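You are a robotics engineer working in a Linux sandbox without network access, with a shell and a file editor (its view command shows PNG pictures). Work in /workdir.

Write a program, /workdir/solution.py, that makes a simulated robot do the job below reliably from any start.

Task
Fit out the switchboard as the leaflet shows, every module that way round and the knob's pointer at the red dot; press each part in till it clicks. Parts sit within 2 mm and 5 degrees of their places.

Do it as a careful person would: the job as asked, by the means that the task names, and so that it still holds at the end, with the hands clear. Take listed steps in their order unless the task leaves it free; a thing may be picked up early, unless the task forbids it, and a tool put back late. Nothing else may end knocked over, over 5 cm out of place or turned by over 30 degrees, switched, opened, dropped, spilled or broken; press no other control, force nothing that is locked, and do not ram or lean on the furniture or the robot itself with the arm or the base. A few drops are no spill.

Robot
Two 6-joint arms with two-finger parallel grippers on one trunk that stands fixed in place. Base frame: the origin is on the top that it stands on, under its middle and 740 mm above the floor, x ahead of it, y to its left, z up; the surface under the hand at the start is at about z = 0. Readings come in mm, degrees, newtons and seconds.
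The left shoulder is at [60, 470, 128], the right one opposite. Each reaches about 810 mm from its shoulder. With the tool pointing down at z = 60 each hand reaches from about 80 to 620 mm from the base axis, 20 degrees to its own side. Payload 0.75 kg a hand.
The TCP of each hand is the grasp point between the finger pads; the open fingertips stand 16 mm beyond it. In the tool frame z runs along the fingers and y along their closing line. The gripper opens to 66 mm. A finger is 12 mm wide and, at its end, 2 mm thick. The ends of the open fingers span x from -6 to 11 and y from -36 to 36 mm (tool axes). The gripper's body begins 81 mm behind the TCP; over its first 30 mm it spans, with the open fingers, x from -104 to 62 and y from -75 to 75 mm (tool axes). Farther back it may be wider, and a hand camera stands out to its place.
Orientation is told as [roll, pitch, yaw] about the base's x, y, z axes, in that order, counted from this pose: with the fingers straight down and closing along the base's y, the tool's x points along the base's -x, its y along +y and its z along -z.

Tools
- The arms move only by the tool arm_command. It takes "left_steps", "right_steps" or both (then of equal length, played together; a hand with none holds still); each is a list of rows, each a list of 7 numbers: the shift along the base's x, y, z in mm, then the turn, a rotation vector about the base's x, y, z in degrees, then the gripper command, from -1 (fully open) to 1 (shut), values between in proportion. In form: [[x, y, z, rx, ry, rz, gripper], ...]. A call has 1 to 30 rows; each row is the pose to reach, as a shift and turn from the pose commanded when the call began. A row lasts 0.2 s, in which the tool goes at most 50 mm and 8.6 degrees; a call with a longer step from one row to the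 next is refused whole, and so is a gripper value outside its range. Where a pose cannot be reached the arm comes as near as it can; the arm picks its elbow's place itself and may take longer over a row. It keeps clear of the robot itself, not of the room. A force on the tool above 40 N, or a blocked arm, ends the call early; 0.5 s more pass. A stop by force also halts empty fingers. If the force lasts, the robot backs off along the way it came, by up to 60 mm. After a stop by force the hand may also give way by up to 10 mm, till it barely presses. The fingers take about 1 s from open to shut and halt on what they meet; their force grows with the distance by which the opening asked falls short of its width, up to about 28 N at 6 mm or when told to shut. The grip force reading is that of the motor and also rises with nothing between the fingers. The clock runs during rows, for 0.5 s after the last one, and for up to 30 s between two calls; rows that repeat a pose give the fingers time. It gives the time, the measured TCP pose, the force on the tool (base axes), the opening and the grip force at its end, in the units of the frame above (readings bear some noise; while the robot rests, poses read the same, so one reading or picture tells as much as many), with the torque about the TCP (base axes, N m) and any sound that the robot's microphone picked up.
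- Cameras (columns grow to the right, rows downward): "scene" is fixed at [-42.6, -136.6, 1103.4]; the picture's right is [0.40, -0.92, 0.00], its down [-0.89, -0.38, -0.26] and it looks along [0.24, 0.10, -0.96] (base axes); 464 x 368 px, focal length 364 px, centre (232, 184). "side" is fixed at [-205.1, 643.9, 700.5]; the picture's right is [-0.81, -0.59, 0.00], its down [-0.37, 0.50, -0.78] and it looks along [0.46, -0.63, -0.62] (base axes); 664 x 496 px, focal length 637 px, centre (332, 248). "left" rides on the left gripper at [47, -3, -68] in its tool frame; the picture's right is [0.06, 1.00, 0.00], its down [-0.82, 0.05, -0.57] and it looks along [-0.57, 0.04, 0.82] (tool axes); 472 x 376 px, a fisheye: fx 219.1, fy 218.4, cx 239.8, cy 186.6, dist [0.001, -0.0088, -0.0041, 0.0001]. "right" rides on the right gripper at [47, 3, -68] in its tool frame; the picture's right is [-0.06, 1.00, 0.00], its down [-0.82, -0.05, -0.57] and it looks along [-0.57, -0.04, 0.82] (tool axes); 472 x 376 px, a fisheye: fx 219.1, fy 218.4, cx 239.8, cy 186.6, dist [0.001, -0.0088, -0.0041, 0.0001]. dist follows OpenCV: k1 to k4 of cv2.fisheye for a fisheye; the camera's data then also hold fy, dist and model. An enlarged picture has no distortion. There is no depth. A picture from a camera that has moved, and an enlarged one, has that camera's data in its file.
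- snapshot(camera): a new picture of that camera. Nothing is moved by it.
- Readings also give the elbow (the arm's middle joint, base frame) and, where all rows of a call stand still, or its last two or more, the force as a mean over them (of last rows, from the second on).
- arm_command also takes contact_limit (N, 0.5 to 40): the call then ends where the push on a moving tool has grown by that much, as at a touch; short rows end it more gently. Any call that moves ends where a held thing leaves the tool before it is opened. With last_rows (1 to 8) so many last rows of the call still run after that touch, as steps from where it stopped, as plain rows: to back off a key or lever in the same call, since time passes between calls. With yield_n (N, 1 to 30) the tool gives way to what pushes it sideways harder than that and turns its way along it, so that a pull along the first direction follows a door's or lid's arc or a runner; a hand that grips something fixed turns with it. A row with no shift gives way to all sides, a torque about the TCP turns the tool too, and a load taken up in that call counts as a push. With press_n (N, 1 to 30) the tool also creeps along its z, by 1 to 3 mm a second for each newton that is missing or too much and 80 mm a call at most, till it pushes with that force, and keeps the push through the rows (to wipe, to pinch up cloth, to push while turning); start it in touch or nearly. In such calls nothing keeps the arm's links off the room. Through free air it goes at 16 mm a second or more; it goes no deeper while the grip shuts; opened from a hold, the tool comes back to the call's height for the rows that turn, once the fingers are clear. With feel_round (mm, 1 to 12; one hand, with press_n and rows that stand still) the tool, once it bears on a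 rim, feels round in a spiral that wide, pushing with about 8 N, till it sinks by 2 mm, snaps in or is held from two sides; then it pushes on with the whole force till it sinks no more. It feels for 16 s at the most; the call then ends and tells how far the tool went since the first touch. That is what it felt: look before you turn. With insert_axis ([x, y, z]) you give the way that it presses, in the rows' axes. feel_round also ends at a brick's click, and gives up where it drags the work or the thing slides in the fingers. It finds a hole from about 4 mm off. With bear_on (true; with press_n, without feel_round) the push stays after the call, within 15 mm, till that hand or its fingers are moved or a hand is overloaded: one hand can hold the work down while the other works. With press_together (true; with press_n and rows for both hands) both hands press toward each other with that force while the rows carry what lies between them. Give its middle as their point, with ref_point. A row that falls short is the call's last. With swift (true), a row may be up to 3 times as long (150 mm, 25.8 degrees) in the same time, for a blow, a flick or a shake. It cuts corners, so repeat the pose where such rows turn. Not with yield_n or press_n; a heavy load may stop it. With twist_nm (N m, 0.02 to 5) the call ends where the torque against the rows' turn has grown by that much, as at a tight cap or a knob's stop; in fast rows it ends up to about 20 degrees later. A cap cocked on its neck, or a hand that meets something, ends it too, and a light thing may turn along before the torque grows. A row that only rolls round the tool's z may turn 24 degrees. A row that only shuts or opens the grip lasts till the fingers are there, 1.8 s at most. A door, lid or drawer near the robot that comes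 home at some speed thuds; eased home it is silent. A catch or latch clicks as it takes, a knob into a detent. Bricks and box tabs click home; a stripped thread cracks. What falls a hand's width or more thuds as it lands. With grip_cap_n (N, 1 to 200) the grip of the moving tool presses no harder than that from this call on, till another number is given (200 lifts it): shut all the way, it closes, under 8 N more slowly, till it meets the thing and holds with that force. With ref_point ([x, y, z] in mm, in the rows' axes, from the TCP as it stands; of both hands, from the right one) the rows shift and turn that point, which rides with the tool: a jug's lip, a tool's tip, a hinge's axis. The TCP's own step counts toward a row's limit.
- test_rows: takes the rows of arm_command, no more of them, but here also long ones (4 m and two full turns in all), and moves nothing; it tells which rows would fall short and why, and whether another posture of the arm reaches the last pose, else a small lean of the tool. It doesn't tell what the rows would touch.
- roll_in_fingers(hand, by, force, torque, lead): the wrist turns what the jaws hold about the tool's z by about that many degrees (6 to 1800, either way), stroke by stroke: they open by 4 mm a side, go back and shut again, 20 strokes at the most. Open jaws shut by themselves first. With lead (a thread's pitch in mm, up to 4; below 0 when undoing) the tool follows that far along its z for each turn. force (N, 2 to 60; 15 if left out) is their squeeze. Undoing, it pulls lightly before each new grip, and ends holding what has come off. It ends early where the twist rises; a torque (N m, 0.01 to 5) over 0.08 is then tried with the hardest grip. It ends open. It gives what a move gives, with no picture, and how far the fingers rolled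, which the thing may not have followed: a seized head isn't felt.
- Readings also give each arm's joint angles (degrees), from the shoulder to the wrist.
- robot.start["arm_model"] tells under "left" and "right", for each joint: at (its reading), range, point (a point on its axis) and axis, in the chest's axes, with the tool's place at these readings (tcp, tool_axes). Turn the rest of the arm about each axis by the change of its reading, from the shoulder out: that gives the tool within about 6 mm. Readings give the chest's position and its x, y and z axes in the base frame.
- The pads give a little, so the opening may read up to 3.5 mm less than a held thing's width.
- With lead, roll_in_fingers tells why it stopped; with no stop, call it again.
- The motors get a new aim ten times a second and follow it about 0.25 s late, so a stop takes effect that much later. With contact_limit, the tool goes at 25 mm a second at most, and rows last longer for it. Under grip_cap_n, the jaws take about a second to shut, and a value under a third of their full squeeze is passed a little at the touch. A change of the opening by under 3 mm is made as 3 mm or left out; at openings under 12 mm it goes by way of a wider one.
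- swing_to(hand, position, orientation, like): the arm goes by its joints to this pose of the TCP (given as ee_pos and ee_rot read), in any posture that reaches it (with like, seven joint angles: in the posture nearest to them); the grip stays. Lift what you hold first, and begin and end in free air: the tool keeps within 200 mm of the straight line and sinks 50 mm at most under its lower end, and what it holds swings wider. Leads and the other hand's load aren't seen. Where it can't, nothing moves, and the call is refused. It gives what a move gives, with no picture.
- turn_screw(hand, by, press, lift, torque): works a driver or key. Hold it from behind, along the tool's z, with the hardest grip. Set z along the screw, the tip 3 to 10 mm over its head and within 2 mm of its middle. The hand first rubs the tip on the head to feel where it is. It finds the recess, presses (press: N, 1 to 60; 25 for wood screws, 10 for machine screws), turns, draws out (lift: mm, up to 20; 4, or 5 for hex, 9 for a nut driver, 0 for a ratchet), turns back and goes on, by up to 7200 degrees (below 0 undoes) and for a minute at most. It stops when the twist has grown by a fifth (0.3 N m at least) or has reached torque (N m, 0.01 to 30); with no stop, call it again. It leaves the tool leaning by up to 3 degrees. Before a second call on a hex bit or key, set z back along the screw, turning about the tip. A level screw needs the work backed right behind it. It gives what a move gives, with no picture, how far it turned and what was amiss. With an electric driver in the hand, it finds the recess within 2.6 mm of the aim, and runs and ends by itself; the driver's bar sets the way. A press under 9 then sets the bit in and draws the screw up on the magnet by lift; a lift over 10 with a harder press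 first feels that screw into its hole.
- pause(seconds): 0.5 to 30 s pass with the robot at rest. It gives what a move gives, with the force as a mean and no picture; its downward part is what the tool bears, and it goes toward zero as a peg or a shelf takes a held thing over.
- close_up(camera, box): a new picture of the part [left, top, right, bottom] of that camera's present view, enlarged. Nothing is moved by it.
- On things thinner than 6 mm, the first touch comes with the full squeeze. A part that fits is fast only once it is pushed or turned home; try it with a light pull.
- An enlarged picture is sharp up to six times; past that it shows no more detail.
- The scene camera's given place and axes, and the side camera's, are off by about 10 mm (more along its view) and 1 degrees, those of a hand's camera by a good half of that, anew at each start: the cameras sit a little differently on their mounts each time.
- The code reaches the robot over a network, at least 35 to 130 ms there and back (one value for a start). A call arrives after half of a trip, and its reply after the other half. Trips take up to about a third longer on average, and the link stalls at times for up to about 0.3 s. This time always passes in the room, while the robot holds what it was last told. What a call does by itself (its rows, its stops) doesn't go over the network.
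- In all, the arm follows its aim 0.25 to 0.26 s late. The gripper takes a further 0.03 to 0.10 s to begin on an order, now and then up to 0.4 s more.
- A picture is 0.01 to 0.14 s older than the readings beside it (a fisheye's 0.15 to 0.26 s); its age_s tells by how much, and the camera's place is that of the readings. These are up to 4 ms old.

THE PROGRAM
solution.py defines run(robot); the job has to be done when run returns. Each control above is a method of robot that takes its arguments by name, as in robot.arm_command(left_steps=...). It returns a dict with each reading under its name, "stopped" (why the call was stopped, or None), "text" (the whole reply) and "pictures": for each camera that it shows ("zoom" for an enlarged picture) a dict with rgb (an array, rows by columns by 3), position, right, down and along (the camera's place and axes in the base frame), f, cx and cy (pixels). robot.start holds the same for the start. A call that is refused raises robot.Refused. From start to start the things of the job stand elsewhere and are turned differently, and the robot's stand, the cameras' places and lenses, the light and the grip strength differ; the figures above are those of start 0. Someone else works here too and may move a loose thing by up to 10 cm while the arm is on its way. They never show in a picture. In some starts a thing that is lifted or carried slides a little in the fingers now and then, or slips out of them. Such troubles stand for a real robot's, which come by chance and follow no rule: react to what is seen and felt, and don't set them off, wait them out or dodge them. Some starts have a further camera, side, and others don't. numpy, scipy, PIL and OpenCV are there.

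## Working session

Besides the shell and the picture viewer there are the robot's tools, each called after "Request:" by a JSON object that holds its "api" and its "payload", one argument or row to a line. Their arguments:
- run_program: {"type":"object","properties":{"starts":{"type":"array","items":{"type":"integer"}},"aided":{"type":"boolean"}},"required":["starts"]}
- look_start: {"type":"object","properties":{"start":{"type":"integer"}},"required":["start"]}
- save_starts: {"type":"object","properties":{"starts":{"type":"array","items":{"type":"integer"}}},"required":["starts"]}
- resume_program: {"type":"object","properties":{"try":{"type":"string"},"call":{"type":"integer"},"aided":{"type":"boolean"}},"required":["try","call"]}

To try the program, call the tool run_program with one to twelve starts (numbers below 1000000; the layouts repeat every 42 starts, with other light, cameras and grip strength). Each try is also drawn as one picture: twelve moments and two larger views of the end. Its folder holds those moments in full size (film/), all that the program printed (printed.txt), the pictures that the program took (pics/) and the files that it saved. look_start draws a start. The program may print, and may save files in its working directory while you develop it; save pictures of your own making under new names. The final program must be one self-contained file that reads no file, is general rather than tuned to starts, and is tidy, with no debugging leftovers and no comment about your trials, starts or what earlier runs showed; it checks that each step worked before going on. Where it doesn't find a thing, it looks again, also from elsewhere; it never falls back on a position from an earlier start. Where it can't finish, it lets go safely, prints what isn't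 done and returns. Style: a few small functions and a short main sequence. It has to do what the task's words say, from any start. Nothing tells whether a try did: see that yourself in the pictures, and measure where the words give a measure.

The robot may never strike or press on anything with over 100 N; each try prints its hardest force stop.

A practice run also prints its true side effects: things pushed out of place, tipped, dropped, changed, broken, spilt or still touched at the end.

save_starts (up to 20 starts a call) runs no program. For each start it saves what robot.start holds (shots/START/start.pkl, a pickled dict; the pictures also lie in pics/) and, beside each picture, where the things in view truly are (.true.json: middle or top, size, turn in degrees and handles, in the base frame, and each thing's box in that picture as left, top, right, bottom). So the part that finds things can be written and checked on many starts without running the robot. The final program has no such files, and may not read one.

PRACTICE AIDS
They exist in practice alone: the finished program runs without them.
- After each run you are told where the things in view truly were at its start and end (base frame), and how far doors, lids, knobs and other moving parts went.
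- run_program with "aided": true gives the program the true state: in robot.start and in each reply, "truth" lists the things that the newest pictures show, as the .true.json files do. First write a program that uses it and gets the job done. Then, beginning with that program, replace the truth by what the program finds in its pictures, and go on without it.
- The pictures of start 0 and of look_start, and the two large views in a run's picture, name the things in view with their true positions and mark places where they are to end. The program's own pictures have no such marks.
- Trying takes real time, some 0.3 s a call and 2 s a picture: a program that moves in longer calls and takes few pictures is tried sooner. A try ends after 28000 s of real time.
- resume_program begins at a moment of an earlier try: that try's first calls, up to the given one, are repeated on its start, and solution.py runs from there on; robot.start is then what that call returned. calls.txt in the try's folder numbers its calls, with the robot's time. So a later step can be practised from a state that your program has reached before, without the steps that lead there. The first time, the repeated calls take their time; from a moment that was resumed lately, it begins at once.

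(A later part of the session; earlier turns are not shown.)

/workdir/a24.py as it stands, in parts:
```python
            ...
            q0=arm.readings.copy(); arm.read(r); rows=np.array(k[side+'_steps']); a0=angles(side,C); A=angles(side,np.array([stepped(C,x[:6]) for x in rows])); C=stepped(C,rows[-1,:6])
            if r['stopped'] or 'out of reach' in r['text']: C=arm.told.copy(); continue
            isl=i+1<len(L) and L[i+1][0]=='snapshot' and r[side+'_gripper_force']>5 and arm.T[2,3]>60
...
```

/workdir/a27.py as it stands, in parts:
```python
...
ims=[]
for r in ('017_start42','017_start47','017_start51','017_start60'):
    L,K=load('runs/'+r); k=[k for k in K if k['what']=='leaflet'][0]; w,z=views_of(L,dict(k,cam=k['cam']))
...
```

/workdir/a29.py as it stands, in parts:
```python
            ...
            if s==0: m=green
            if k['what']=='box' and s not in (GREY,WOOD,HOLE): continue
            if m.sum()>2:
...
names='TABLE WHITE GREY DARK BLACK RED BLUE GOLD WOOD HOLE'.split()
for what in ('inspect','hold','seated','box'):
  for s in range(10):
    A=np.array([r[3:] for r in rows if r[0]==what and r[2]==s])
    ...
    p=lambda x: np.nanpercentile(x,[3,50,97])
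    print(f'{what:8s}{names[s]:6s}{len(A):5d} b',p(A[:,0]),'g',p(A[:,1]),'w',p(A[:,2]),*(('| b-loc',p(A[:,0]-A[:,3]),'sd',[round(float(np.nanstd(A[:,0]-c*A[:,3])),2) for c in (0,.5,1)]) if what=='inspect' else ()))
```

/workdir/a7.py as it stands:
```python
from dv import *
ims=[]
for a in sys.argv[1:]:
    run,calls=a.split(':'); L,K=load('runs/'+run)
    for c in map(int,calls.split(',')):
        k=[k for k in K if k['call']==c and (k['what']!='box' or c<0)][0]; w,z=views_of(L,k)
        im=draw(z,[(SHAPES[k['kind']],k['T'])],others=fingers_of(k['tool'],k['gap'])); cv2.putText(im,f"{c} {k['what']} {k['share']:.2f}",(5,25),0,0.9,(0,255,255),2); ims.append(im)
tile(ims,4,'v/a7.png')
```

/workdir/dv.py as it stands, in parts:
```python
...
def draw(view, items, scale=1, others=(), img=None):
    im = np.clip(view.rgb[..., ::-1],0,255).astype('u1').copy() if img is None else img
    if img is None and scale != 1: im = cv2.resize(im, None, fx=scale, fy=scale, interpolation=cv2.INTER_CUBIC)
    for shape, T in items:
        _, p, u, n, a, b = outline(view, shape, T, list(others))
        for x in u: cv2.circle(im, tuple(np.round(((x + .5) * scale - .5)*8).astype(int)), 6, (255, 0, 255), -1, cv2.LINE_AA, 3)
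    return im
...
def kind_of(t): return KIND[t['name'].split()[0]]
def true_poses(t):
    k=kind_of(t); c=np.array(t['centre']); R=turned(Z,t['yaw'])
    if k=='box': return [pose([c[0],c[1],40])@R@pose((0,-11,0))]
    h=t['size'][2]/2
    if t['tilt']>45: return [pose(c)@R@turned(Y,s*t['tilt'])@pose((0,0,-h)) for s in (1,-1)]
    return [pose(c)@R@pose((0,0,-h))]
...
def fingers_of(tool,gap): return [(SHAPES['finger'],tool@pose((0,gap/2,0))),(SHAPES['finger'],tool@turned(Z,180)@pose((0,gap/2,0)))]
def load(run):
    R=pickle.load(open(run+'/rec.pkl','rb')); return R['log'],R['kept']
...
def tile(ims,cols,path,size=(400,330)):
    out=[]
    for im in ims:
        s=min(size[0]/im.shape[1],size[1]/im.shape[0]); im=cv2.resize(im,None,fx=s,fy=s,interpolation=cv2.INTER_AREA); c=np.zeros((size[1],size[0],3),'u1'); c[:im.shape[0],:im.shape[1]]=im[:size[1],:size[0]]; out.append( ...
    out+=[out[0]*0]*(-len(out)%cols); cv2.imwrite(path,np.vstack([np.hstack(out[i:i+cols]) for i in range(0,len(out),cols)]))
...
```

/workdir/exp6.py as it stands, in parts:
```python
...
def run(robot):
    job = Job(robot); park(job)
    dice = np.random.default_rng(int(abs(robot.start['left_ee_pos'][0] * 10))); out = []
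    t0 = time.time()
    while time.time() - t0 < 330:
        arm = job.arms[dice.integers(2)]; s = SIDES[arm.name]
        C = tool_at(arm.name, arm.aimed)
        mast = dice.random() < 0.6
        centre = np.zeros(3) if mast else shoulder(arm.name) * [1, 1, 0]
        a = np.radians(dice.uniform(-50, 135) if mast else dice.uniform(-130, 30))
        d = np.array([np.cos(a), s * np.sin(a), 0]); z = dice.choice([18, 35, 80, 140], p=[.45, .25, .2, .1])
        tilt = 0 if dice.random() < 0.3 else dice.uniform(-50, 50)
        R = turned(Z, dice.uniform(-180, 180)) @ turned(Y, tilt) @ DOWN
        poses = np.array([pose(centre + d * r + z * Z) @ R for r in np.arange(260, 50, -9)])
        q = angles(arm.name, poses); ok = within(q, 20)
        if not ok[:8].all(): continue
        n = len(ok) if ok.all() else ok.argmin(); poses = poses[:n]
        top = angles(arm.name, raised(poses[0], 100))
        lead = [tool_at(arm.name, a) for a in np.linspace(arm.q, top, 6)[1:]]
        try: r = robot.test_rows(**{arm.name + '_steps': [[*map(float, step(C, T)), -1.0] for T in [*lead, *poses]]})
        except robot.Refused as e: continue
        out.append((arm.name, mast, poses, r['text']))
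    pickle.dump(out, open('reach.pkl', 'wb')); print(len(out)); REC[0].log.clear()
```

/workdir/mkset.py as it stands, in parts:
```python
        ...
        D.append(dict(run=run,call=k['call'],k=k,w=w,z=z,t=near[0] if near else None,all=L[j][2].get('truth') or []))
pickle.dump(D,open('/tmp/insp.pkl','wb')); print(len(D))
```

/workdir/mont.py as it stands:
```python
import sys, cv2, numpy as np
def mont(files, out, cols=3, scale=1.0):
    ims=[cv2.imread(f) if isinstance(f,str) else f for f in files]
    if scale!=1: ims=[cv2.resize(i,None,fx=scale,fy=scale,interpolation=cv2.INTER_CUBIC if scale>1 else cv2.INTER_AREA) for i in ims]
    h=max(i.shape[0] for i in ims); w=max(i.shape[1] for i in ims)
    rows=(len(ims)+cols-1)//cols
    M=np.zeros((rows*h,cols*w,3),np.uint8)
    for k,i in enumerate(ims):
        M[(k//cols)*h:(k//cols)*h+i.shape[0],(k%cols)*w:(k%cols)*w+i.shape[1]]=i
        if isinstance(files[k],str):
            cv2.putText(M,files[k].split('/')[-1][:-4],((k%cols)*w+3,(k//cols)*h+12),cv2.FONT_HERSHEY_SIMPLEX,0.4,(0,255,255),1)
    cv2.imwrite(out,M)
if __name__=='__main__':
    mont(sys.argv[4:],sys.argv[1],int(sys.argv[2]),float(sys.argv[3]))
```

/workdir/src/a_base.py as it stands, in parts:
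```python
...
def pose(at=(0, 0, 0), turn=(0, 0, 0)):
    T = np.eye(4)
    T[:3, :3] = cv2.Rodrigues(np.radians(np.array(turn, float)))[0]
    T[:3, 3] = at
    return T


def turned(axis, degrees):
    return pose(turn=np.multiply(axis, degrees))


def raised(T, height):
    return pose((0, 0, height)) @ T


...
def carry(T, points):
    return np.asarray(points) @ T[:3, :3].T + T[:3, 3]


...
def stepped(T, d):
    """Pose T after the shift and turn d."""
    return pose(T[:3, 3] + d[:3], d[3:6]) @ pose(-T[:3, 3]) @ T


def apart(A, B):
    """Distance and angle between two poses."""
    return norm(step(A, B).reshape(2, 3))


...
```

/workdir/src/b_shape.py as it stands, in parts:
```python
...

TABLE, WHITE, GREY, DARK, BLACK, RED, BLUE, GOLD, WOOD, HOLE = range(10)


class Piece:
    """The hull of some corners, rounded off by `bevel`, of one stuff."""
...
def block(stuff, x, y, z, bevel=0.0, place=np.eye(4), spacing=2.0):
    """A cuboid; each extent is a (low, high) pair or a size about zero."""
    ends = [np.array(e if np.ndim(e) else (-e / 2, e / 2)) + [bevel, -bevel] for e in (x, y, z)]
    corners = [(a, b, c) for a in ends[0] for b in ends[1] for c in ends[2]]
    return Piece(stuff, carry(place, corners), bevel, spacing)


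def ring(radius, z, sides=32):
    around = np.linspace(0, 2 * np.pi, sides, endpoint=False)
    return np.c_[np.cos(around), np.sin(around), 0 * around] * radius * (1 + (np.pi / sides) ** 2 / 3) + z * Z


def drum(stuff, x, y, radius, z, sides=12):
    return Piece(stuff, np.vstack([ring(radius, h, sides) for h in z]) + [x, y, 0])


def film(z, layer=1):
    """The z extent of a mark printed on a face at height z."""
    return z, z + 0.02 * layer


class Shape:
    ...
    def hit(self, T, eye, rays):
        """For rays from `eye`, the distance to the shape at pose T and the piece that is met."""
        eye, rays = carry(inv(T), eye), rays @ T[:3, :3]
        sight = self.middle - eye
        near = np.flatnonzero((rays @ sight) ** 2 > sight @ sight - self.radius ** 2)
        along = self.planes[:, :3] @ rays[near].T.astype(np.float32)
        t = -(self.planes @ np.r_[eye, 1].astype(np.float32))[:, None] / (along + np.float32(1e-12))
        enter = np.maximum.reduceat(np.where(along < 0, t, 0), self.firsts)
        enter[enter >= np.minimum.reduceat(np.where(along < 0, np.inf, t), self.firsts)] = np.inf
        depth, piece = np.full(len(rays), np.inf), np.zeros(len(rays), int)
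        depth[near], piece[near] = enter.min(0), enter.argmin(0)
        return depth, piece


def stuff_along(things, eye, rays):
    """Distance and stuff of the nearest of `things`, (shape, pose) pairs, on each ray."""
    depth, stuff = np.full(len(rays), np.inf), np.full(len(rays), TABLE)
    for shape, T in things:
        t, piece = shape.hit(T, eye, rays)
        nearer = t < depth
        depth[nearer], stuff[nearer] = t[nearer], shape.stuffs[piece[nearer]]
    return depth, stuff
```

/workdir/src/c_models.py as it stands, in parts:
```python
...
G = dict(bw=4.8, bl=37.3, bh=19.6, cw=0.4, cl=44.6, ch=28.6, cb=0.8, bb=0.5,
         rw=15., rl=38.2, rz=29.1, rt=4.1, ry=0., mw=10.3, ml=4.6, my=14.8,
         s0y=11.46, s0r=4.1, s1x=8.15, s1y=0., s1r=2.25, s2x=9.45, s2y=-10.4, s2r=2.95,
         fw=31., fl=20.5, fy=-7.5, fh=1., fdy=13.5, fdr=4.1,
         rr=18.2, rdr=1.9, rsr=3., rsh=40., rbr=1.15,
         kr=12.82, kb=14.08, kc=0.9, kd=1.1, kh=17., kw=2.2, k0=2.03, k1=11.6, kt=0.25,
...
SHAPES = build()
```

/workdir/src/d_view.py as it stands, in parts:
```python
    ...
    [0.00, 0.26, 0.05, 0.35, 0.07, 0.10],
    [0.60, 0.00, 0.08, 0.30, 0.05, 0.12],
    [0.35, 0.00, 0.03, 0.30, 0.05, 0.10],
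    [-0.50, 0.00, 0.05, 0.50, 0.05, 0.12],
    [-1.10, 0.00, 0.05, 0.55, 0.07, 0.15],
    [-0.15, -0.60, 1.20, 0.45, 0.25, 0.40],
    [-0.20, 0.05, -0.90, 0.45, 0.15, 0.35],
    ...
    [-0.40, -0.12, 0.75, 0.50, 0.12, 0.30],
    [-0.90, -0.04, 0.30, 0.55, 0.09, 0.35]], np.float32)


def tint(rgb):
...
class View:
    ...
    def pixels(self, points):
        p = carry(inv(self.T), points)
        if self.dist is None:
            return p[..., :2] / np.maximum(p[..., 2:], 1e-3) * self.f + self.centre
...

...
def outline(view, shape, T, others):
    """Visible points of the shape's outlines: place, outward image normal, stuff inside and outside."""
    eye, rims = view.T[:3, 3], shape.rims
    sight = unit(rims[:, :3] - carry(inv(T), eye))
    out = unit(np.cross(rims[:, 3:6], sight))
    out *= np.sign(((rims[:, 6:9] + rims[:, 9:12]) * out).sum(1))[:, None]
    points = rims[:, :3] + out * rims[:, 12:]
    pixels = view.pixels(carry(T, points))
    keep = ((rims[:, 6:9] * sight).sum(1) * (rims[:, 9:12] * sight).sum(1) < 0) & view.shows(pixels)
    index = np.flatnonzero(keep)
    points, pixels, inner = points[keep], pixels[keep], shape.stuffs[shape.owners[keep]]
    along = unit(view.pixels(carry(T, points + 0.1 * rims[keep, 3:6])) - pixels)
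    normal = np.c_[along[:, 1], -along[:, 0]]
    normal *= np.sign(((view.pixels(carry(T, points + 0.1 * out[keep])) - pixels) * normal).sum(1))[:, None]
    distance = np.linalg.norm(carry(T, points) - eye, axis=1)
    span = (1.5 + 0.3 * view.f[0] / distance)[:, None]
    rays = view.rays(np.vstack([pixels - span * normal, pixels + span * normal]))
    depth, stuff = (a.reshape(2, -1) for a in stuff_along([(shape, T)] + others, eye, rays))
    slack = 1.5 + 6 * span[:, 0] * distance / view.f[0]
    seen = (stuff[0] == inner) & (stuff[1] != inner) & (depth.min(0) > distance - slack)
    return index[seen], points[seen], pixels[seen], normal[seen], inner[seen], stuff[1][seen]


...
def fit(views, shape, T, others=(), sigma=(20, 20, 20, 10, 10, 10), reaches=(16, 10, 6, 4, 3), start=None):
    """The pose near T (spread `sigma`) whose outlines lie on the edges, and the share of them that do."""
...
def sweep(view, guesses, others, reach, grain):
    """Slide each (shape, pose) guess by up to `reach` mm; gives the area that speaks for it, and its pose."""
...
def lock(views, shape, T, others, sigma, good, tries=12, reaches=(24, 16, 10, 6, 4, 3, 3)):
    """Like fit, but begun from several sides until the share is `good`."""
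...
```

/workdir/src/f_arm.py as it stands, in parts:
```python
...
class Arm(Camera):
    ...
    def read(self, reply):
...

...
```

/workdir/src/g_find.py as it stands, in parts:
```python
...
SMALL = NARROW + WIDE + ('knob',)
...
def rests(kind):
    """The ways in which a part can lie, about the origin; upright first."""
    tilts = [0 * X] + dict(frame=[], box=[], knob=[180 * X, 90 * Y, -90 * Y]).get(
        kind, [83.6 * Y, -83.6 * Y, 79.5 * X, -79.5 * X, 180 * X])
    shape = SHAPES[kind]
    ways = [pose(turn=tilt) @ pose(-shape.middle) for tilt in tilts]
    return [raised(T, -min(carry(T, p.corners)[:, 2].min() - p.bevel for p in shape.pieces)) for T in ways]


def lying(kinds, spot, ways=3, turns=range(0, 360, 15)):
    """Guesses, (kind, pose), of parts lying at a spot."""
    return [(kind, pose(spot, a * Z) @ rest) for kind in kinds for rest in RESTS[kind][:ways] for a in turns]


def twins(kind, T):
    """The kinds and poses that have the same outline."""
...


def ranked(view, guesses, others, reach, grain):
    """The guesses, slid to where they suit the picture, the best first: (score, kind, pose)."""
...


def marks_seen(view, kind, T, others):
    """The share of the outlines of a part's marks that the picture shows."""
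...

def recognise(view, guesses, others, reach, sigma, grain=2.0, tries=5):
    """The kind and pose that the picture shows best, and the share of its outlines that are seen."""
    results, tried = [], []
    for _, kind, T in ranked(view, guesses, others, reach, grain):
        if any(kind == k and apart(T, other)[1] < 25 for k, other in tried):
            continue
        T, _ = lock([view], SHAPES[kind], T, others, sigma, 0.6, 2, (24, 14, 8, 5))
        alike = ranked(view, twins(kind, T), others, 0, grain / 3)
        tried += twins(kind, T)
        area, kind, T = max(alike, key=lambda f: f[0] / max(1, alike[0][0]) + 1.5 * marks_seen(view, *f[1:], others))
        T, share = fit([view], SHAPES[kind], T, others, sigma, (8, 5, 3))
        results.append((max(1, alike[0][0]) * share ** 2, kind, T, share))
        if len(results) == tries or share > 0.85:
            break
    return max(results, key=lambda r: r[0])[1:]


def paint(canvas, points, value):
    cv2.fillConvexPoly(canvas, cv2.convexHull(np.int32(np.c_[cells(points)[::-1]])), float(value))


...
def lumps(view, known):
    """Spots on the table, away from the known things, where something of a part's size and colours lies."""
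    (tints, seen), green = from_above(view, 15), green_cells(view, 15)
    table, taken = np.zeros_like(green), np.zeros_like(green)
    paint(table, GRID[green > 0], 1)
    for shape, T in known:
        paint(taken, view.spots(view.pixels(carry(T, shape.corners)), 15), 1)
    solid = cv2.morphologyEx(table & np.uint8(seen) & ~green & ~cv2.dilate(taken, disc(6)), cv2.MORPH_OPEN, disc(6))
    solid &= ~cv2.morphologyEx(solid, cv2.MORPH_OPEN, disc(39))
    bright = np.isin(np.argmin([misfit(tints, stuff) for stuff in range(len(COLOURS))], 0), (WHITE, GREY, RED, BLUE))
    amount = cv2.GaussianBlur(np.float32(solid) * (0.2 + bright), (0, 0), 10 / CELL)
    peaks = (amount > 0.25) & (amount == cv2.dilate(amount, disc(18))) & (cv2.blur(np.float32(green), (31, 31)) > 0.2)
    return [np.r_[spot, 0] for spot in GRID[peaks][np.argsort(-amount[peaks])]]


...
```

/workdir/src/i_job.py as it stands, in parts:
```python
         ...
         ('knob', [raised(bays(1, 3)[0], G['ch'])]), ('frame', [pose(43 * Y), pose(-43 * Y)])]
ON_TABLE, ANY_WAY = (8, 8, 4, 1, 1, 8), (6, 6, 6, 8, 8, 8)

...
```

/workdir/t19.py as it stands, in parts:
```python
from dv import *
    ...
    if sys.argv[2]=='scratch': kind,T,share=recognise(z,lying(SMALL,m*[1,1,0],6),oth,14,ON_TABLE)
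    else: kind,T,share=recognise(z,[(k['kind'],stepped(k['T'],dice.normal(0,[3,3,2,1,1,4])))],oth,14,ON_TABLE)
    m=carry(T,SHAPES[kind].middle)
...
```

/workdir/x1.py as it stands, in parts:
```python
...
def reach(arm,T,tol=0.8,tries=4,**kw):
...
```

```bash
cd /workdir; cp -r src src_017; python3 - <<'EOF'
import re
p='src/d_view.py'; s=open(p).read()
s=s.replace("""    [0.60, 0.00, 0.08, 0.30, 0.05, 0.12],
    [0.35, 0.00, 0.03, 0.30, 0.05, 0.10],
    [-0.50, 0.00, 0.05, 0.50, 0.05, 0.12],
    [-1.10, 0.00, 0.05, 0.55, 0.07, 0.15],
""","""    [0.55, 0.01, 0.10, 0.33, 0.05, 0.12],
    [0.20, 0.00, 0.05, 0.38, 0.05, 0.10],
    [-0.65, 0.02, 0.08, 0.45, 0.05, 0.12],
    [-1.20, 0.02, 0.10, 0.50, 0.07, 0.15],
""")
open(p,'w').write(s)
p='src/g_find.py'; s=open(p).read()
a=s.index("def recognise("); b=s.index("def paint(")
s=s[:a]+'''def recognise(view, guesses, others, reach, sigma, grain=2.0, tries=5):
    """The kind and pose that the picture shows best, and the share of its outlines that are seen."""
    results, tried = [], []
    for _, kind, T in ranked(view, guesses, others, reach, grain):
        if any(kind == k and apart(T, other)[1] < 25 for k, other in tried):
            continue
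        T, _ = lock([view], SHAPES[kind], T, others, sigma, 0.8, 3, (32, 20, 12, 8, 5))
        tried += twins(kind, T)
        alike = [(k, *fit([view], SHAPES[k], twin, others, sigma, (8, 4, 3))) for k, twin in twins(kind, T)]
        areas = np.maximum([area for area, _ in sweep(view, [(SHAPES[k], twin) for k, twin, _ in alike], others, 0, grain / 3)], 1)
        merits = areas / areas.max() + [share + 1.5 * marks_seen(view, k, twin, others) for k, twin, share in alike]
        kind, T, share = alike[merits.argmax()]
        results.append((areas.max() * share ** 2, kind, T, share))
        if len(results) == tries or share > 0.85:
            break
    return max(results, key=lambda r: r[0])[1:]


'''+s[b:]
open(p,'w').write(s)
EOF
(python3 t19.py 0 track > o1.txt & python3 t19.py 1 track > o2.txt; wait); cat o1.txt o2.txt; (python3 t19.py 0 scratch > o1.txt & python3 t19.py 1 scratch > o2.txt; wait); cat o1.txt o2.txt
```

```text
017_start43 53 OK  light light [-5. -1.  1.] 83 84 0 0.57
017_start46 132 empty bell 0.22
017_start47 315 OK  regulator regulator [ 0. -2. -5.] 3 0 1 0.58
017_start48 380 BAD fuse regulator [-1.  2.  1.] 83 78 0 0.58
72 share [0.63 0.75 0.89] time 0.20769831538200378
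014_start3 261 BAD knob regulator [-9. -4. 15.] 2 0 -87 0.54
017_start43 276 empty bell 0.12
017_start45 270 empty bell 0.26
017_start48 53 OK  light light [-2. -1.  1.] 83 84 0 0.55
017_start48 59 OK  light light [-2. -1.  1.] 85 84 0 0.58
017_start48 377 BAD regulator regulator [-1.  1.  2.] 84 78 0 0.55
017_start51 158 empty bell 0.45
017_start51 309 BAD regulator regulator [ 1. -4. -7.] 2 0 90 0.69
017_start60 643 empty fuse 0.12
72 share [0.59 0.73 0.87] time 0.21284697453180948
017_start43 53 OK  light light [-5. -1.  1.] 83 84 0 0.58
017_start45 342 BAD knob light [ 4. -5. -1.] 180 84 0 0.2
017_start46 132 empty knob 0.21
017_start48 131 BAD knob light [ 7. -1.  5.] 90 84 0 0.36
72 share [0.65 0.78 0.91] time 2.922233442465464
014_start3 261 BAD regulator regulator [  1.   2. -18.] 79 0 155 0.71
017_start43 71 OK  light light [ 2. -5.  1.] 84 84 0 0.45
017_start43 276 empty bell 0.17
017_start45 221 BAD bell light [ 3. -3.  1.] 84 84 0 0.47
017_start45 270 empty knob 0.25
017_start48 53 OK  light light [-2. -1.  1.] 84 84 0 0.56
017_start48 59 OK  light light [-2. -1.  0.] 84 84 0 0.58
017_start48 377 BAD regulator regulator [-1.  2. -0.] 84 78 0 0.58
017_start51 158 empty knob 0.4
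017_start60 643 empty light 0.22
72 share [0.58 0.75 0.9 ] time 2.895964933766259
```

```bash
cd /workdir; python3 a7.py 017_start45:342,221 017_start48:131,53,59 017_start43:71,53 017_start51:158
```

```text
(no output)
```

View /workdir/v/a7.png

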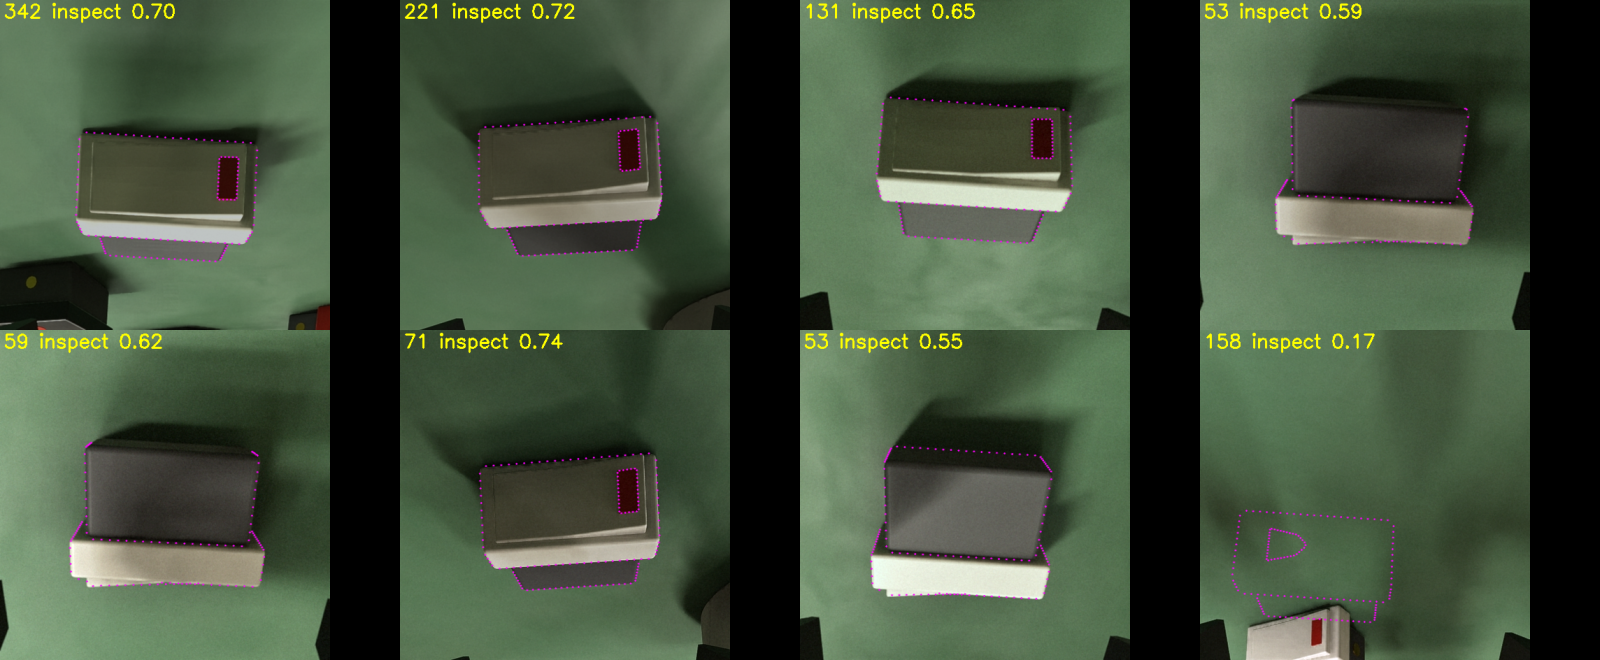

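```bash
cd /workdir; python3 - <<'EOF'
p='src/b_shape.py'; s=open(p).read()
s=s.replace("TABLE, WHITE, GREY, DARK, BLACK, RED, BLUE, GOLD, WOOD, HOLE = range(10)\n",
"TABLE, WHITE, GREY, DARK, BLACK, RED, BLUE, GOLD, WOOD, HOLE = range(10)\nUPRIGHT = 10  # added to a stuff on faces that do not look up\n")
s=s.replace('''"""For rays from `eye`, the distance to the shape at pose T and the piece that is met."""''','''"""For rays from `eye`, the distance to the shape at pose T and the stuff that is met."""''')
s=s.replace('''        depth, piece = np.full(len(rays), np.inf), np.zeros(len(rays), int)
        depth[near], piece[near] = enter.min(0), enter.argmin(0)
        return depth, piece
''','''        depth, stuff = np.full(len(rays), np.inf), np.zeros(len(rays), int)
        upright = (self.planes[:, :3] @ T[2, :3] < 0.5)[(t == enter.min(0)).argmax(0)]
        depth[near], stuff[near] = enter.min(0), self.stuffs[enter.argmin(0)] + UPRIGHT * upright
        return depth, stuff
''')
s=s.replace('''        t, piece = shape.hit(T, eye, rays)
        nearer = t < depth
        depth[nearer], stuff[nearer] = t[nearer], shape.stuffs[piece[nearer]]
''','''        t, met = shape.hit(T, eye, rays)
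        nearer = t < depth
        depth[nearer], stuff[nearer] = t[nearer], met[nearer]
''')
open(p,'w').write(s)
s=open('a29.py').read()
s=s.replace("for s in range(10):","for s in range(10,20):").replace("names[s]","names[s%10]").replace("s not in (GREY,WOOD,HOLE)","s%10 not in (GREY,WOOD,HOLE)").replace("if what=='inspect' else ()","if 0 else ()")
s+='''
print()
for s in range(1,10):
    A=np.array([r[3:] for r in rows if r[0] in('inspect','hold') and r[2]==s])
    if len(A)>30: print(names[s],len(A),*[np.percentile(A[:,i],[3,50,97]) for i in range(3)])
'''
open('a29.py','w').write(s)
EOF
python3 a29.py
```

```text
inspect WHITE   732 b [-0.16  0.23  0.69] g [0.02 0.07 0.15] w [0.09 0.14 0.29]
inspect GREY     84 b [-0.67 -0.06  0.22] g [-0.    0.03  0.13] w [0.01 0.05 0.23]
inspect DARK    480 b [-1.24 -0.95 -0.59] g [0.03 0.09 0.15] w [0.   0.08 0.27]
inspect BLACK   828 b [-1.73 -1.26  0.06] g [-0.    0.11  0.31] w [0.02 0.16 0.73]
inspect RED     288 b [-1.14 -0.65 -0.3 ] g [-0.68 -0.45 -0.19] w [1.08 1.46 1.89]
inspect BLUE     60 b [-0.88 -0.68 -0.35] g [0.07 0.13 0.17] w [-1.07 -0.75 -0.59]
hold    WHITE   612 b [-0.26  0.3   0.71] g [-0.01  0.02  0.12] w [0.1  0.18 0.34]
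hold    GREY     84 b [-0.72 -0.11  0.38] g [-0.04  0.01  0.05] w [0.04 0.13 0.22]
hold    DARK    864 b [-1.39 -0.79 -0.2 ] g [-0.04  0.01  0.1 ] w [0.05 0.14 0.3 ]
hold    BLACK   984 b [-1.98 -1.28 -0.2 ] g [-0.11  0.02  0.17] w [0.02 0.21 0.66]
hold    RED     108 b [-1.15 -0.98 -0.44] g [-0.63 -0.52 -0.43] w [1.29 1.5  1.82]
hold    BLUE     96 b [-1.24 -0.51  0.06] g [-0.11 -0.06  0.17] w [-1.11 -0.68 -0.38]
hold    GOLD     48 b [-1.47 -0.89 -0.06] g [0.08 0.15 0.25] w [0.59 0.89 1.24]
seated  WHITE   540 b [-0.45  0.26  0.71] g [-0.02  0.02  0.09] w [0.08 0.16 0.31]
seated  GREY     84 b [-0.46 -0.08  0.73] g [-0.03  0.01  0.05] w [0.03 0.09 0.15]
seated  DARK    648 b [-0.86  0.14  0.7 ] g [-0.02  0.01  0.08] w [0.06 0.12 0.26]
seated  BLACK    48 b [-2.2  -1.34  0.02] g [-0.03  0.03  0.13] w [0.   0.24 0.56]
seated  RED      48 b [-1.45 -0.78  0.69] g [-0.48 -0.36 -0.  ] w [0.1  1.08 1.33]
seated  BLUE     36 b [-0.05  0.52  0.79] g [-0.02  0.01  0.03] w [0.04 0.15 0.22]

WHITE 1680 [-0.09  0.52  0.85] [-0.01  0.02  0.07] [0.03 0.14 0.25]
GREY 168 [-0.54 -0.04  0.45] [-0.03  0.    0.04] [0.03 0.07 0.17]
DARK 360 [-0.8  -0.26  0.06] [-0.03 -0.    0.03] [0.05 0.09 0.2 ]
BLACK 276 [-1.73 -1.21 -0.64] [-0.07  0.01  0.09] [0.07 0.15 0.33]
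RED 1260 [-1.04 -0.43 -0.04] [-0.68 -0.56 -0.35] [0.91 1.52 1.81]
BLUE 156 [-1.05 -0.3   0.45] [-0.1  -0.03  0.03] [-1.2  -0.87 -0.1 ]
GOLD 108 [-0.03  0.39  0.6 ] [0.13 0.18 0.27] [0.49 0.76 1.  ]
```

```bash
cd /workdir; python3 - <<'EOF'
p='src/d_view.py'; s=open(p).read()
s=s.replace("[-0.65, 0.02, 0.08, 0.45, 0.05, 0.12]","[-0.40, 0.00, 0.08, 0.42, 0.05, 0.12]").replace("[-1.20, 0.02, 0.10, 0.50, 0.07, 0.15]","[-1.10, 0.01, 0.10, 0.50, 0.07, 0.15]").replace("[-0.15, -0.60, 1.20,","[-0.20, -0.60, 1.30,")
s=s.replace("""0.09, 0.35]], np.float32)
""","""0.09, 0.35]], np.float32)
COLOURS = np.r_[COLOURS, COLOURS + np.float32([-0.42, 0.05, 0.05, 0.12, 0.015, 0.02])]
""")
s=s.replace("""    seen = (stuff[0] == inner) & (stuff[1] != inner) & (depth.min(0) > distance - slack)
    return index[seen], points[seen], pixels[seen], normal[seen], inner[seen], stuff[1][seen]
""","""    seen = (stuff[0] % UPRIGHT == inner) & (stuff[1] % UPRIGHT != inner) & (depth.min(0) > distance - slack)
    return index[seen], points[seen], pixels[seen], normal[seen], *stuff[:, seen]
""")
open(p,'w').write(s)
p='src/g_find.py'; s=open(p).read()
s=s.replace("for stuff in range(len(COLOURS))], 0), (WHITE","for stuff in range(UPRIGHT)], 0), (WHITE")
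s=s.replace('''def lying(''','''def lowest(kind, T):
    return min(carry(T, p.corners)[:, 2].min() - p.bevel for p in SHAPES[kind].pieces)


def settled(kind, T, along=Z):
    """A pose that is about on the table, slid along a line till it rests there."""
    low = lowest(kind, T)
    return pose(-along * low / along[2]) @ T if low < 12 else T


def lying(''',1)
s=s.replace('''    shape = SHAPES[kind]
    ways = [pose(turn=tilt) @ pose(-shape.middle) for tilt in tilts]
    return [raised(T, -min(carry(T, p.corners)[:, 2].min() - p.bevel for p in shape.pieces)) for T in ways]
''','''    return [settled(kind, pose(turn=tilt) @ pose(-SHAPES[kind].middle)) for tilt in tilts]
''').replace("79.5 * X, -79.5 * X","78.5 * X, -78.5 * X")
open(p,'w').write(s)
p='src/i_job.py'; s=open(p).read()
s=s.replace("(8, 8, 4, 1, 1, 8)","(8, 8, 4, 2, 2, 8)")
open(p,'w').write(s)
s=open('t19.py').read()
s=s.replace("stepped(k['T'],dice","stepped(settled(k['kind'],k['T'],z.T[:3,3]-m),dice")
open('t19.py','w').write(s)
EOF
(python3 t19.py 0 track > o1.txt & python3 t19.py 1 track > o2.txt; wait); cat o1.txt o2.txt; (python3 t19.py 0 scratch > o1.txt & python3 t19.py 1 scratch > o2.txt; wait); cat o1.txt o2.txt
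```

```text
017_start46 132 empty light 0.35
017_start48 380 OK  regulator regulator [3. 1. 2.] 83 78 0 0.55
72 share [0.83 0.91 0.95] time 0.19387790229585436
014_start3 261 BAD knob regulator [-9. -4. 16.] 2 0 -85 0.62
017_start43 276 empty light 0.19
017_start45 270 empty bell 0.33
017_start48 377 BAD regulator regulator [-1.  1.  1.] 84 78 0 0.61
017_start51 158 empty bell 0.38
017_start60 643 empty fuse 0.18
72 share [0.75 0.9  0.95] time 0.19815498259332445
017_start46 132 empty knob 0.7
72 share [0.85 0.91 0.95] time 2.739146308766471
014_start3 261 BAD regulator regulator [  4.  -2. -16.] 84 0 84 0.73
017_start43 276 empty bell 0.42
017_start45 270 empty knob 0.31
017_start48 377 BAD fuse regulator [ 4.  0. -0.] 84 78 0 0.58
017_start51 158 empty knob 0.48
017_start60 643 empty light 0.31
72 share [0.73 0.9  0.95] time 2.86103915837076
```

```bash
cd /workdir; cat > a28.py <<'EOF'
from dv import *
D=pickle.load(open('/tmp/insp.pkl','rb')); ims=[]; A={}
for d in D:
    t=d['t']; z=d['z']; z.rgb=np.float32(z.rgb); k=d['k']; oth=fingers_of(k['tool'],k['gap'])+[(SHAPES[kind_of(x)],true_poses(x)[0]) for x in d['all'] if kind_of(x)=='box']
    m=carry(k['T'],SHAPES[k['kind']].middle)
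    hard=(d['run'][-2:],d['call']) in (('48',377),('48',380),('46',132),('51',158))
    if hard: kind,T,share=recognise(z,lying(SMALL,m*[1,1,0],6),oth,14,ON_TABLE)
    else: kind,T,share=recognise(z,[(k['kind'],settled(k['kind'],k['T'],z.T[:3,3]-m))],oth,14,ON_TABLE)
    area=sweep(z,[(SHAPES[kind],T)],oth,0,0.7)[0][0]; A.setdefault(kind if t else 'empty',[]).append(area)
    if hard:
        im=draw(z,[(SHAPES[kind],T)],others=oth); cv2.putText(im,f"{kind} {share:.2f} {area:.0f}",(5,25),0,0.9,(0,255,255),2); ims.append(im)
for k,v in A.items(): print(k,len(v),np.percentile(v,[0,10,50,100]).round())
tile(ims,4,'v/a7.png',(420,420))
EOF
python3 a28.py
```

```text
regulator 15 [1527. 1555. 1682. 1997.]
knob 8 [232. 386. 478. 528.]
light 89 [ 396.  835. 1025. 1389.]
bell 7 [1014. 1063. 1236. 1326.]
socket 9 [1458. 1492. 1678. 2031.]
power 9 [ 846. 1119. 1269. 1635.]
empty 5 [-501. -499. -490.  240.]
fuse 2 [ 980. 1072. 1439. 1898.]
```

View /workdir/v/a7.png

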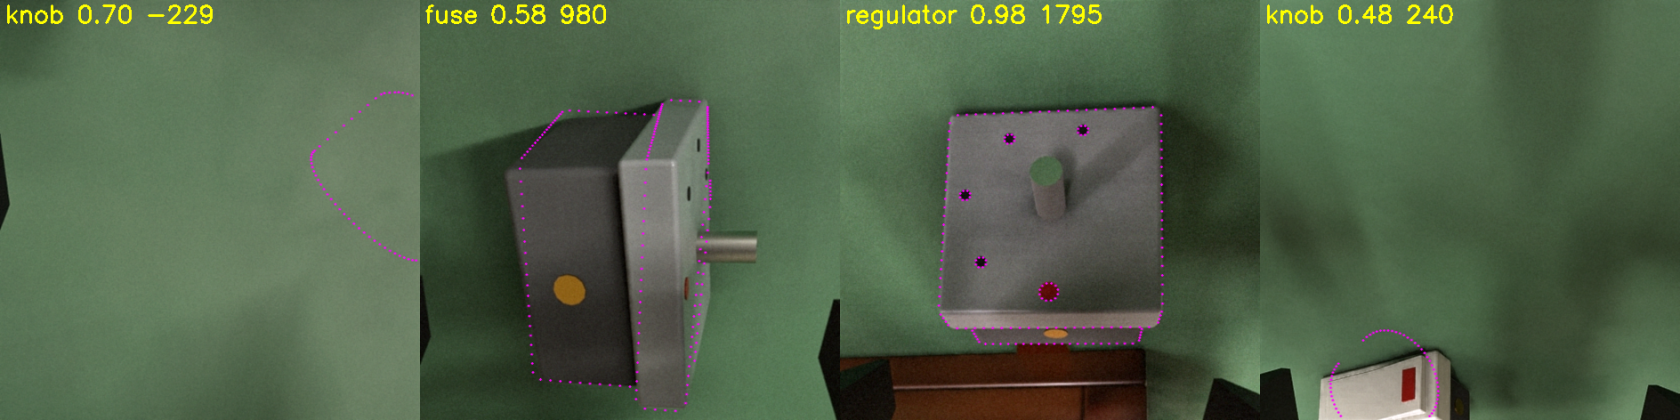

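```bash
cd /workdir; cp src/c_models.py c_models_G.py; python3 -c "
from dv import *
print({k:round(v,2) for k,v in G.items()})"; grep -n "G\[" src/[d-j]*.py; python3 - <<'EOF'
from dv import *
import glob
for f in sorted(glob.glob('runs/0*/rec.pkl')):
    L,K=load(f[:-8]); seen=set()
    for n,k,r in L:
        if n=='test_rows' : print(f, r['text'][:400]); break
for r in ('017_start45','017_start42'):
    L,K=load('runs/'+r)
    for i,(n,k,x) in enumerate(L):
        if 'out of reach' in x.get('text',''): print(r,i,x['text'][:420].replace('\n',' | ')); break
EOF
ls runs; grep -n "test_rows" exp*.py x*.py | head
```

```text
{'bw': 4.6, 'bl': 37.75, 'bh': 19.84, 'cw': 0.1, 'cl': 45.14, 'ch': 28.94, 'cb': 0.8, 'bb': 0.5, 'rw': 15.18, 'rl': 38.66, 'rz': 29.45, 'rt': 4.1, 'ry': 0.0, 'mw': 10.42, 'ml': 4.66, 'my': 14.98, 's0y': 11.6, 's0r': 4.15, 's1x': 8.25, 's1y': 0.0, 's1r': 2.28, 's2x': 9.56, 's2y': -10.52, 's2r': 2.99, 'fw': 31.37, 'fl': 20.75, 'fy': -7.59, 'fh': 1.0, 'fdy': 13.66, 'fdr': 4.15, 'rr': 18.42, 'rdr': 1.9, 'rsr': 3.0, 'rsh': 40.0, 'rbr': 1.15, 'kr': 12.82, 'kb': 14.08, 'kc': 0.9, 'kd': 1.1, 'kh': 17.0, 'kw': 2.2, 'k0': 2.03, 'k1': 11.6, 'kt': 0.25, 'FL': 206.0, 'FW': 58.8, 'FH': 8.0, 'Fl': 182.0, 'Fw': 47.0, 'Fb': 0.6, 'BL': 240.0, 'BW': 176.0, 'BH': 40.0, 'GL': 192.0, 'GW': 50.0, 'GY': 43.0, 'bay': 38.8, 'rib': 3.2, 'pitch': 22.5, 'Bb': 1.2, 'unit': 22.62}
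src/i_job.py:4:    return [pose((x * 22.5, row * 43, -G['bh'])) for x in middles]
src/i_job.py:10:         ('knob', [raised(bays(1, 3)[0], G['ch'])]), ('frame', [pose(43 * Y), pose(-43 * Y)])]
src/j_handle.py:139:    entry = dict(knob=11.4, frame=9.5).get(arm.part.kind, G['bh'])
src/j_handle.py:157:    opening, top = dict(regulator=(20, G['ch']), knob=(0, 17), frame=(51.5, 8)).get(kind, (0, G['ch'] + 1))
002_start1
005_start0
006_start0
007_start21
007_start24
007_start8
008_start21
008_start24
008_start8
009_start23
010_start2
010_start23
011_start8
012_start8
013_start1
013_start2
014_start2
014_start3
014_start8
015_start2
016_start2
016_start5
017_start42
017_start43
017_start45
017_start46
017_start47
017_start48
017_start51
017_start60
exp6.py:22:        try: r = robot.test_rows(**{arm.name + '_steps': [[*map(float, step(C, T)), -1.0] for T in [*lead, *poses]]})Traceback (most recent call last):
  File "<stdin>", line 4, in <module>
  File "/workdir/dv.py", line 70, in load
    R=pickle.load(open(run+'/rec.pkl','rb')); return R['log'],R['kept']
                                                              ~^^^^^^^^
KeyError: 'kept'
```

```bash
cd /workdir; cat > src/c_models.py <<'EOF'
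# ---------------------------------------------------------------- the parts

BODY, FACE = 19.84, 28.94  # where a module's cap begins and ends
DECK, ROW, PITCH = 40, 43, 22.5  # the box's height, its rows' distance from its middle, a narrow bay's width


def module(cap, units, *marks):
    return Shape(block(DARK, 22.62 * units - 4.6, 37.75, (0, BODY), 0.5),
                 block(cap, 22.62 * units - 0.1, 45.14, (BODY, FACE), 0.8), *marks)


def switch(cap, mark, corners=((5.2, 12.65), (5.2, 17.3))):
    rocker = pose(29.45 * Z, 4.1 * X)
    printed = [(s * x, y, z) for x, y in corners for s in (-1, 1) for z in film(1)]
    return module(cap, 1, block(cap, 15.2, 38.66, (-3, 1), 0.4, rocker), Piece(mark, carry(rocker, printed), spacing=1))


def empty_box():
    pieces = [block(WOOD, 240, 176, (-DECK, 0), 1.2, spacing=6)]
    for y, widths in ((ROW, (1, 1, 1, 1, 1, 1, 2)), (-ROW, (2, 1, 2, 1, 2))):
        ribs = PITCH * np.cumsum([-4, *widths])
        pieces.append(block(GREY, 192, 50, film(0), place=pose(y * Y), spacing=4))
        pieces += [block(HOLE, (a + 1.6, b - 1.6), 38.8, film(0, 2), place=pose(y * Y), spacing=4)
                   for a, b in zip(ribs, ribs[1:])]
    return Shape(*pieces)


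PIN_HOLES = [(0, 11.6, 4.15), (8.25, 0, 2.28), (-8.25, 0, 2.28), (9.56, -10.52, 3), (-9.56, -10.52, 3)]
DIAL = [carry(turned(Z, -50 * k), 18.42 * Y)[:2] for k in range(5)]
SHAPES = dict(
    light=switch(WHITE, RED),
    power=switch(RED, WHITE),
    bell=switch(BLUE, WHITE, [(0.5, -2.4), (3.3, -5), (5.2, -13.1)]),
    socket=module(WHITE, 2, *[drum(BLACK, *hole, film(FACE)) for hole in PIN_HOLES]),
    fuse=module(BLACK, 2, block(WHITE, 31.4, (-17.96, 2.78), (FACE - 2, FACE + 1), 0.5),
                drum(RED, 0, 13.66, 4.15, film(FACE))),
    regulator=module(GREY, 2, drum(RED, *DIAL[0], 1.9, film(FACE)), drum(GREY, 0, 0, 3, (FACE, 40)),
                     *[drum(BLACK, *dot, 1.15, film(FACE), 8) for dot in DIAL[1:]]),
    knob=Shape(Piece(WHITE, [*ring(14.08, 0), *ring(12.82, 15.9), *ring(11.92, 17)]),
               block(RED, 2.2, (2.03, 11.6), (16, 17.25), spacing=0.7)),
    frame=Shape(*[block(GOLD, 206, y, (0, 8), 0.6, spacing=4) for y in ((-29.4, -23.5), (23.5, 29.4))],
                *[block(GOLD, x, 58.8, (0, 8), 0.6) for x in ((-103, -91), (91, 103))]),
    box=empty_box(),
    leaflet=Shape(block(WHITE, (0, 1), 420, (0, 297), place=turned(Y, 30), spacing=8)),
    finger=Shape(Piece(BLACK, [(s * x, y, z) for s in (-1, 1) for x, ys, z in (
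        (5.05, (0, 1.6), 16), (17.8, (3.25, 13.9), -30), (28, (3, 24), -70)) for y in ys], spacing=1)))


EOF
sed -i "s/G\['bh'\]/BODY/g; s/G\['ch'\]/FACE/g" src/i_job.py src/j_handle.py; sed -n 15,32p exp6.py; python3 - <<'EOF'
from dv import *
for r in ('017_start45','017_start42'):
    L,K=load('runs/'+r)
    for i,(n,k,x) in enumerate(L):
        if 'out of reach' in x.get('text',''): print(r,i,x['text'][:420].replace('\n',' | ')); break
EOF
ls runs/01[89]* runs/02* 2>/dev/null | head
```

```text
        R = turned(Z, dice.uniform(-180, 180)) @ turned(Y, tilt) @ DOWN
        poses = np.array([pose(centre + d * r + z * Z) @ R for r in np.arange(260, 50, -9)])
        q = angles(arm.name, poses); ok = within(q, 20)
        if not ok[:8].all(): continue
        n = len(ok) if ok.all() else ok.argmin(); poses = poses[:n]
        top = angles(arm.name, raised(poses[0], 100))
        lead = [tool_at(arm.name, a) for a in np.linspace(arm.q, top, 6)[1:]]
        try: r = robot.test_rows(**{arm.name + '_steps': [[*map(float, step(C, T)), -1.0] for T in [*lead, *poses]]})
        except robot.Refused as e: continue
        out.append((arm.name, mast, poses, r['text']))
    pickle.dump(out, open('reach.pkl', 'wb')); print(len(out)); REC[0].log.clear()
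017_start45 651 time: 1058.8 | left_ee_pos: [-15.4, 146.0, 146.0] | left_ee_rot: [1.5, 16.8, -119.1] | left_force: [-0.1, 0.5, -6.0] | left_wrist_torque: [-0.27, 0.04, -0.05] | left_finger_gap: 58.7 | left_gripper_force: 0.1 | left_joint angles: [106.2, 7.6, 0.0, 98.0, -5.2, 90.6, -12.5] | left_elbow: [32.1, 375.0, 417.9] | left hand out of reach, approached as far as the arm can: row 7 (row 7: the arm would meet the robot's body; short by 23.0 mm an
```

```bash
cd /workdir; python3 - <<'EOF'
import pickle,collections,re
O=pickle.load(open('reach.pkl','rb'))
c=collections.Counter(re.sub(r'[\d.]+','#',o[3])[:150] for o in O)
for k,v in c.most_common(6): print(v,k)
print(O[0][3][:900])
EOF
```

```text
Traceback (most recent call last):
  File "<stdin>", line 3, in <module>
  File "<stdin>", line 3, in <genexpr>
TypeError: expected string or bytes-like object, got 'int'
```

```bash
cd /workdir; python3 - <<'EOF'
import pickle,collections,re,glob
O=pickle.load(open('reach.pkl','rb')); print([type(x) for x in O[0]])
fs=glob.glob('/workdir/**/reach.pkl',recursive=True); print(fs)
for o in O[:2]: print([x for x in o if isinstance(x,(str,int))])
EOF
grep -n "reach" a2[3-6].py | head; ls -la runs | tail -5; ls /workdir/runs/../ -d */
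```

```text
[<class 'str'>, <class 'bool'>, <class 'numpy.ndarray'>, <class 'int'>, <class 'str'>]
['/workdir/reach.pkl', '/workdir/runs/016_start2/reach.pkl', '/workdir/runs/016_start5/reach.pkl']
['right', False, 1, "the arm would meet the robot's body"]
['left', False, -1, 'joint 6 at its end (1 is at the shoulder)']
a23.py:12:            if r['stopped'] or 'out of reach' in r['text']: C=arm.told.copy(); continue
a24.py:11:            if r['stopped'] or 'out of reach' in r['text']: C=arm.told.copy(); continue
drwxr-xr-x  4 agent agent 4096 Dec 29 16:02 017_start46
drwxr-xr-x  4 agent agent 4096 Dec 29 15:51 017_start47
drwxr-xr-x  4 agent agent 4096 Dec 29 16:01 017_start48
drwxr-xr-x  4 agent agent 4096 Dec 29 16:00 017_start51
drwxr-xr-x  4 agent agent 4096 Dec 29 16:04 017_start60
/workdir/runs/../
pics/
runs/
shots/
src/
src_017/
start0/
v/
```

```bash
cd /workdir; python3 - <<'EOF'
import pickle,collections,re,glob
O=pickle.load(open('runs/016_start2/reach.pkl','rb'))
c=collections.Counter(re.sub(r'[\d.]+','#',o[3])[:110] for o in O)
for k,v in c.most_common(5): print(v,k)
print([o[3] for o in O if 'every' in o[3]][0]); print(O[0][3][:500])
EOF
```

```text
77 left hand would fall short: row #, #, #, #, #, #, #, #, #, #, #, #, #, #, #, #, #, #, #, #, #, #, #, #, # (row
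74 every row is in reach
67 left hand would fall short: row #, #, #, #, #, #, #, #, #, #, #, # (row #: the arm would meet the robot's body
63 right hand would fall short: row #, #, #, #, #, #, #, #, #, #, #, #, #, #, #, #, #, #, #, #, #, #, #, #, # (ro
63 right hand would fall short: row #, #, #, #, #, #, #, #, #, #, #, #, #, #, #, #, #, #, #, #, #, #, #, #, #, # 
every row is in reach
right hand would fall short: row 16, 17, 18, 19, 20, 21, 22, 23, 24, 25, 26, 27, 28, 29 (row 16: the arm would meet the robot's body; short by 4.0 mm and 0.0 degrees; no clear posture reaches the last pose from here)
```

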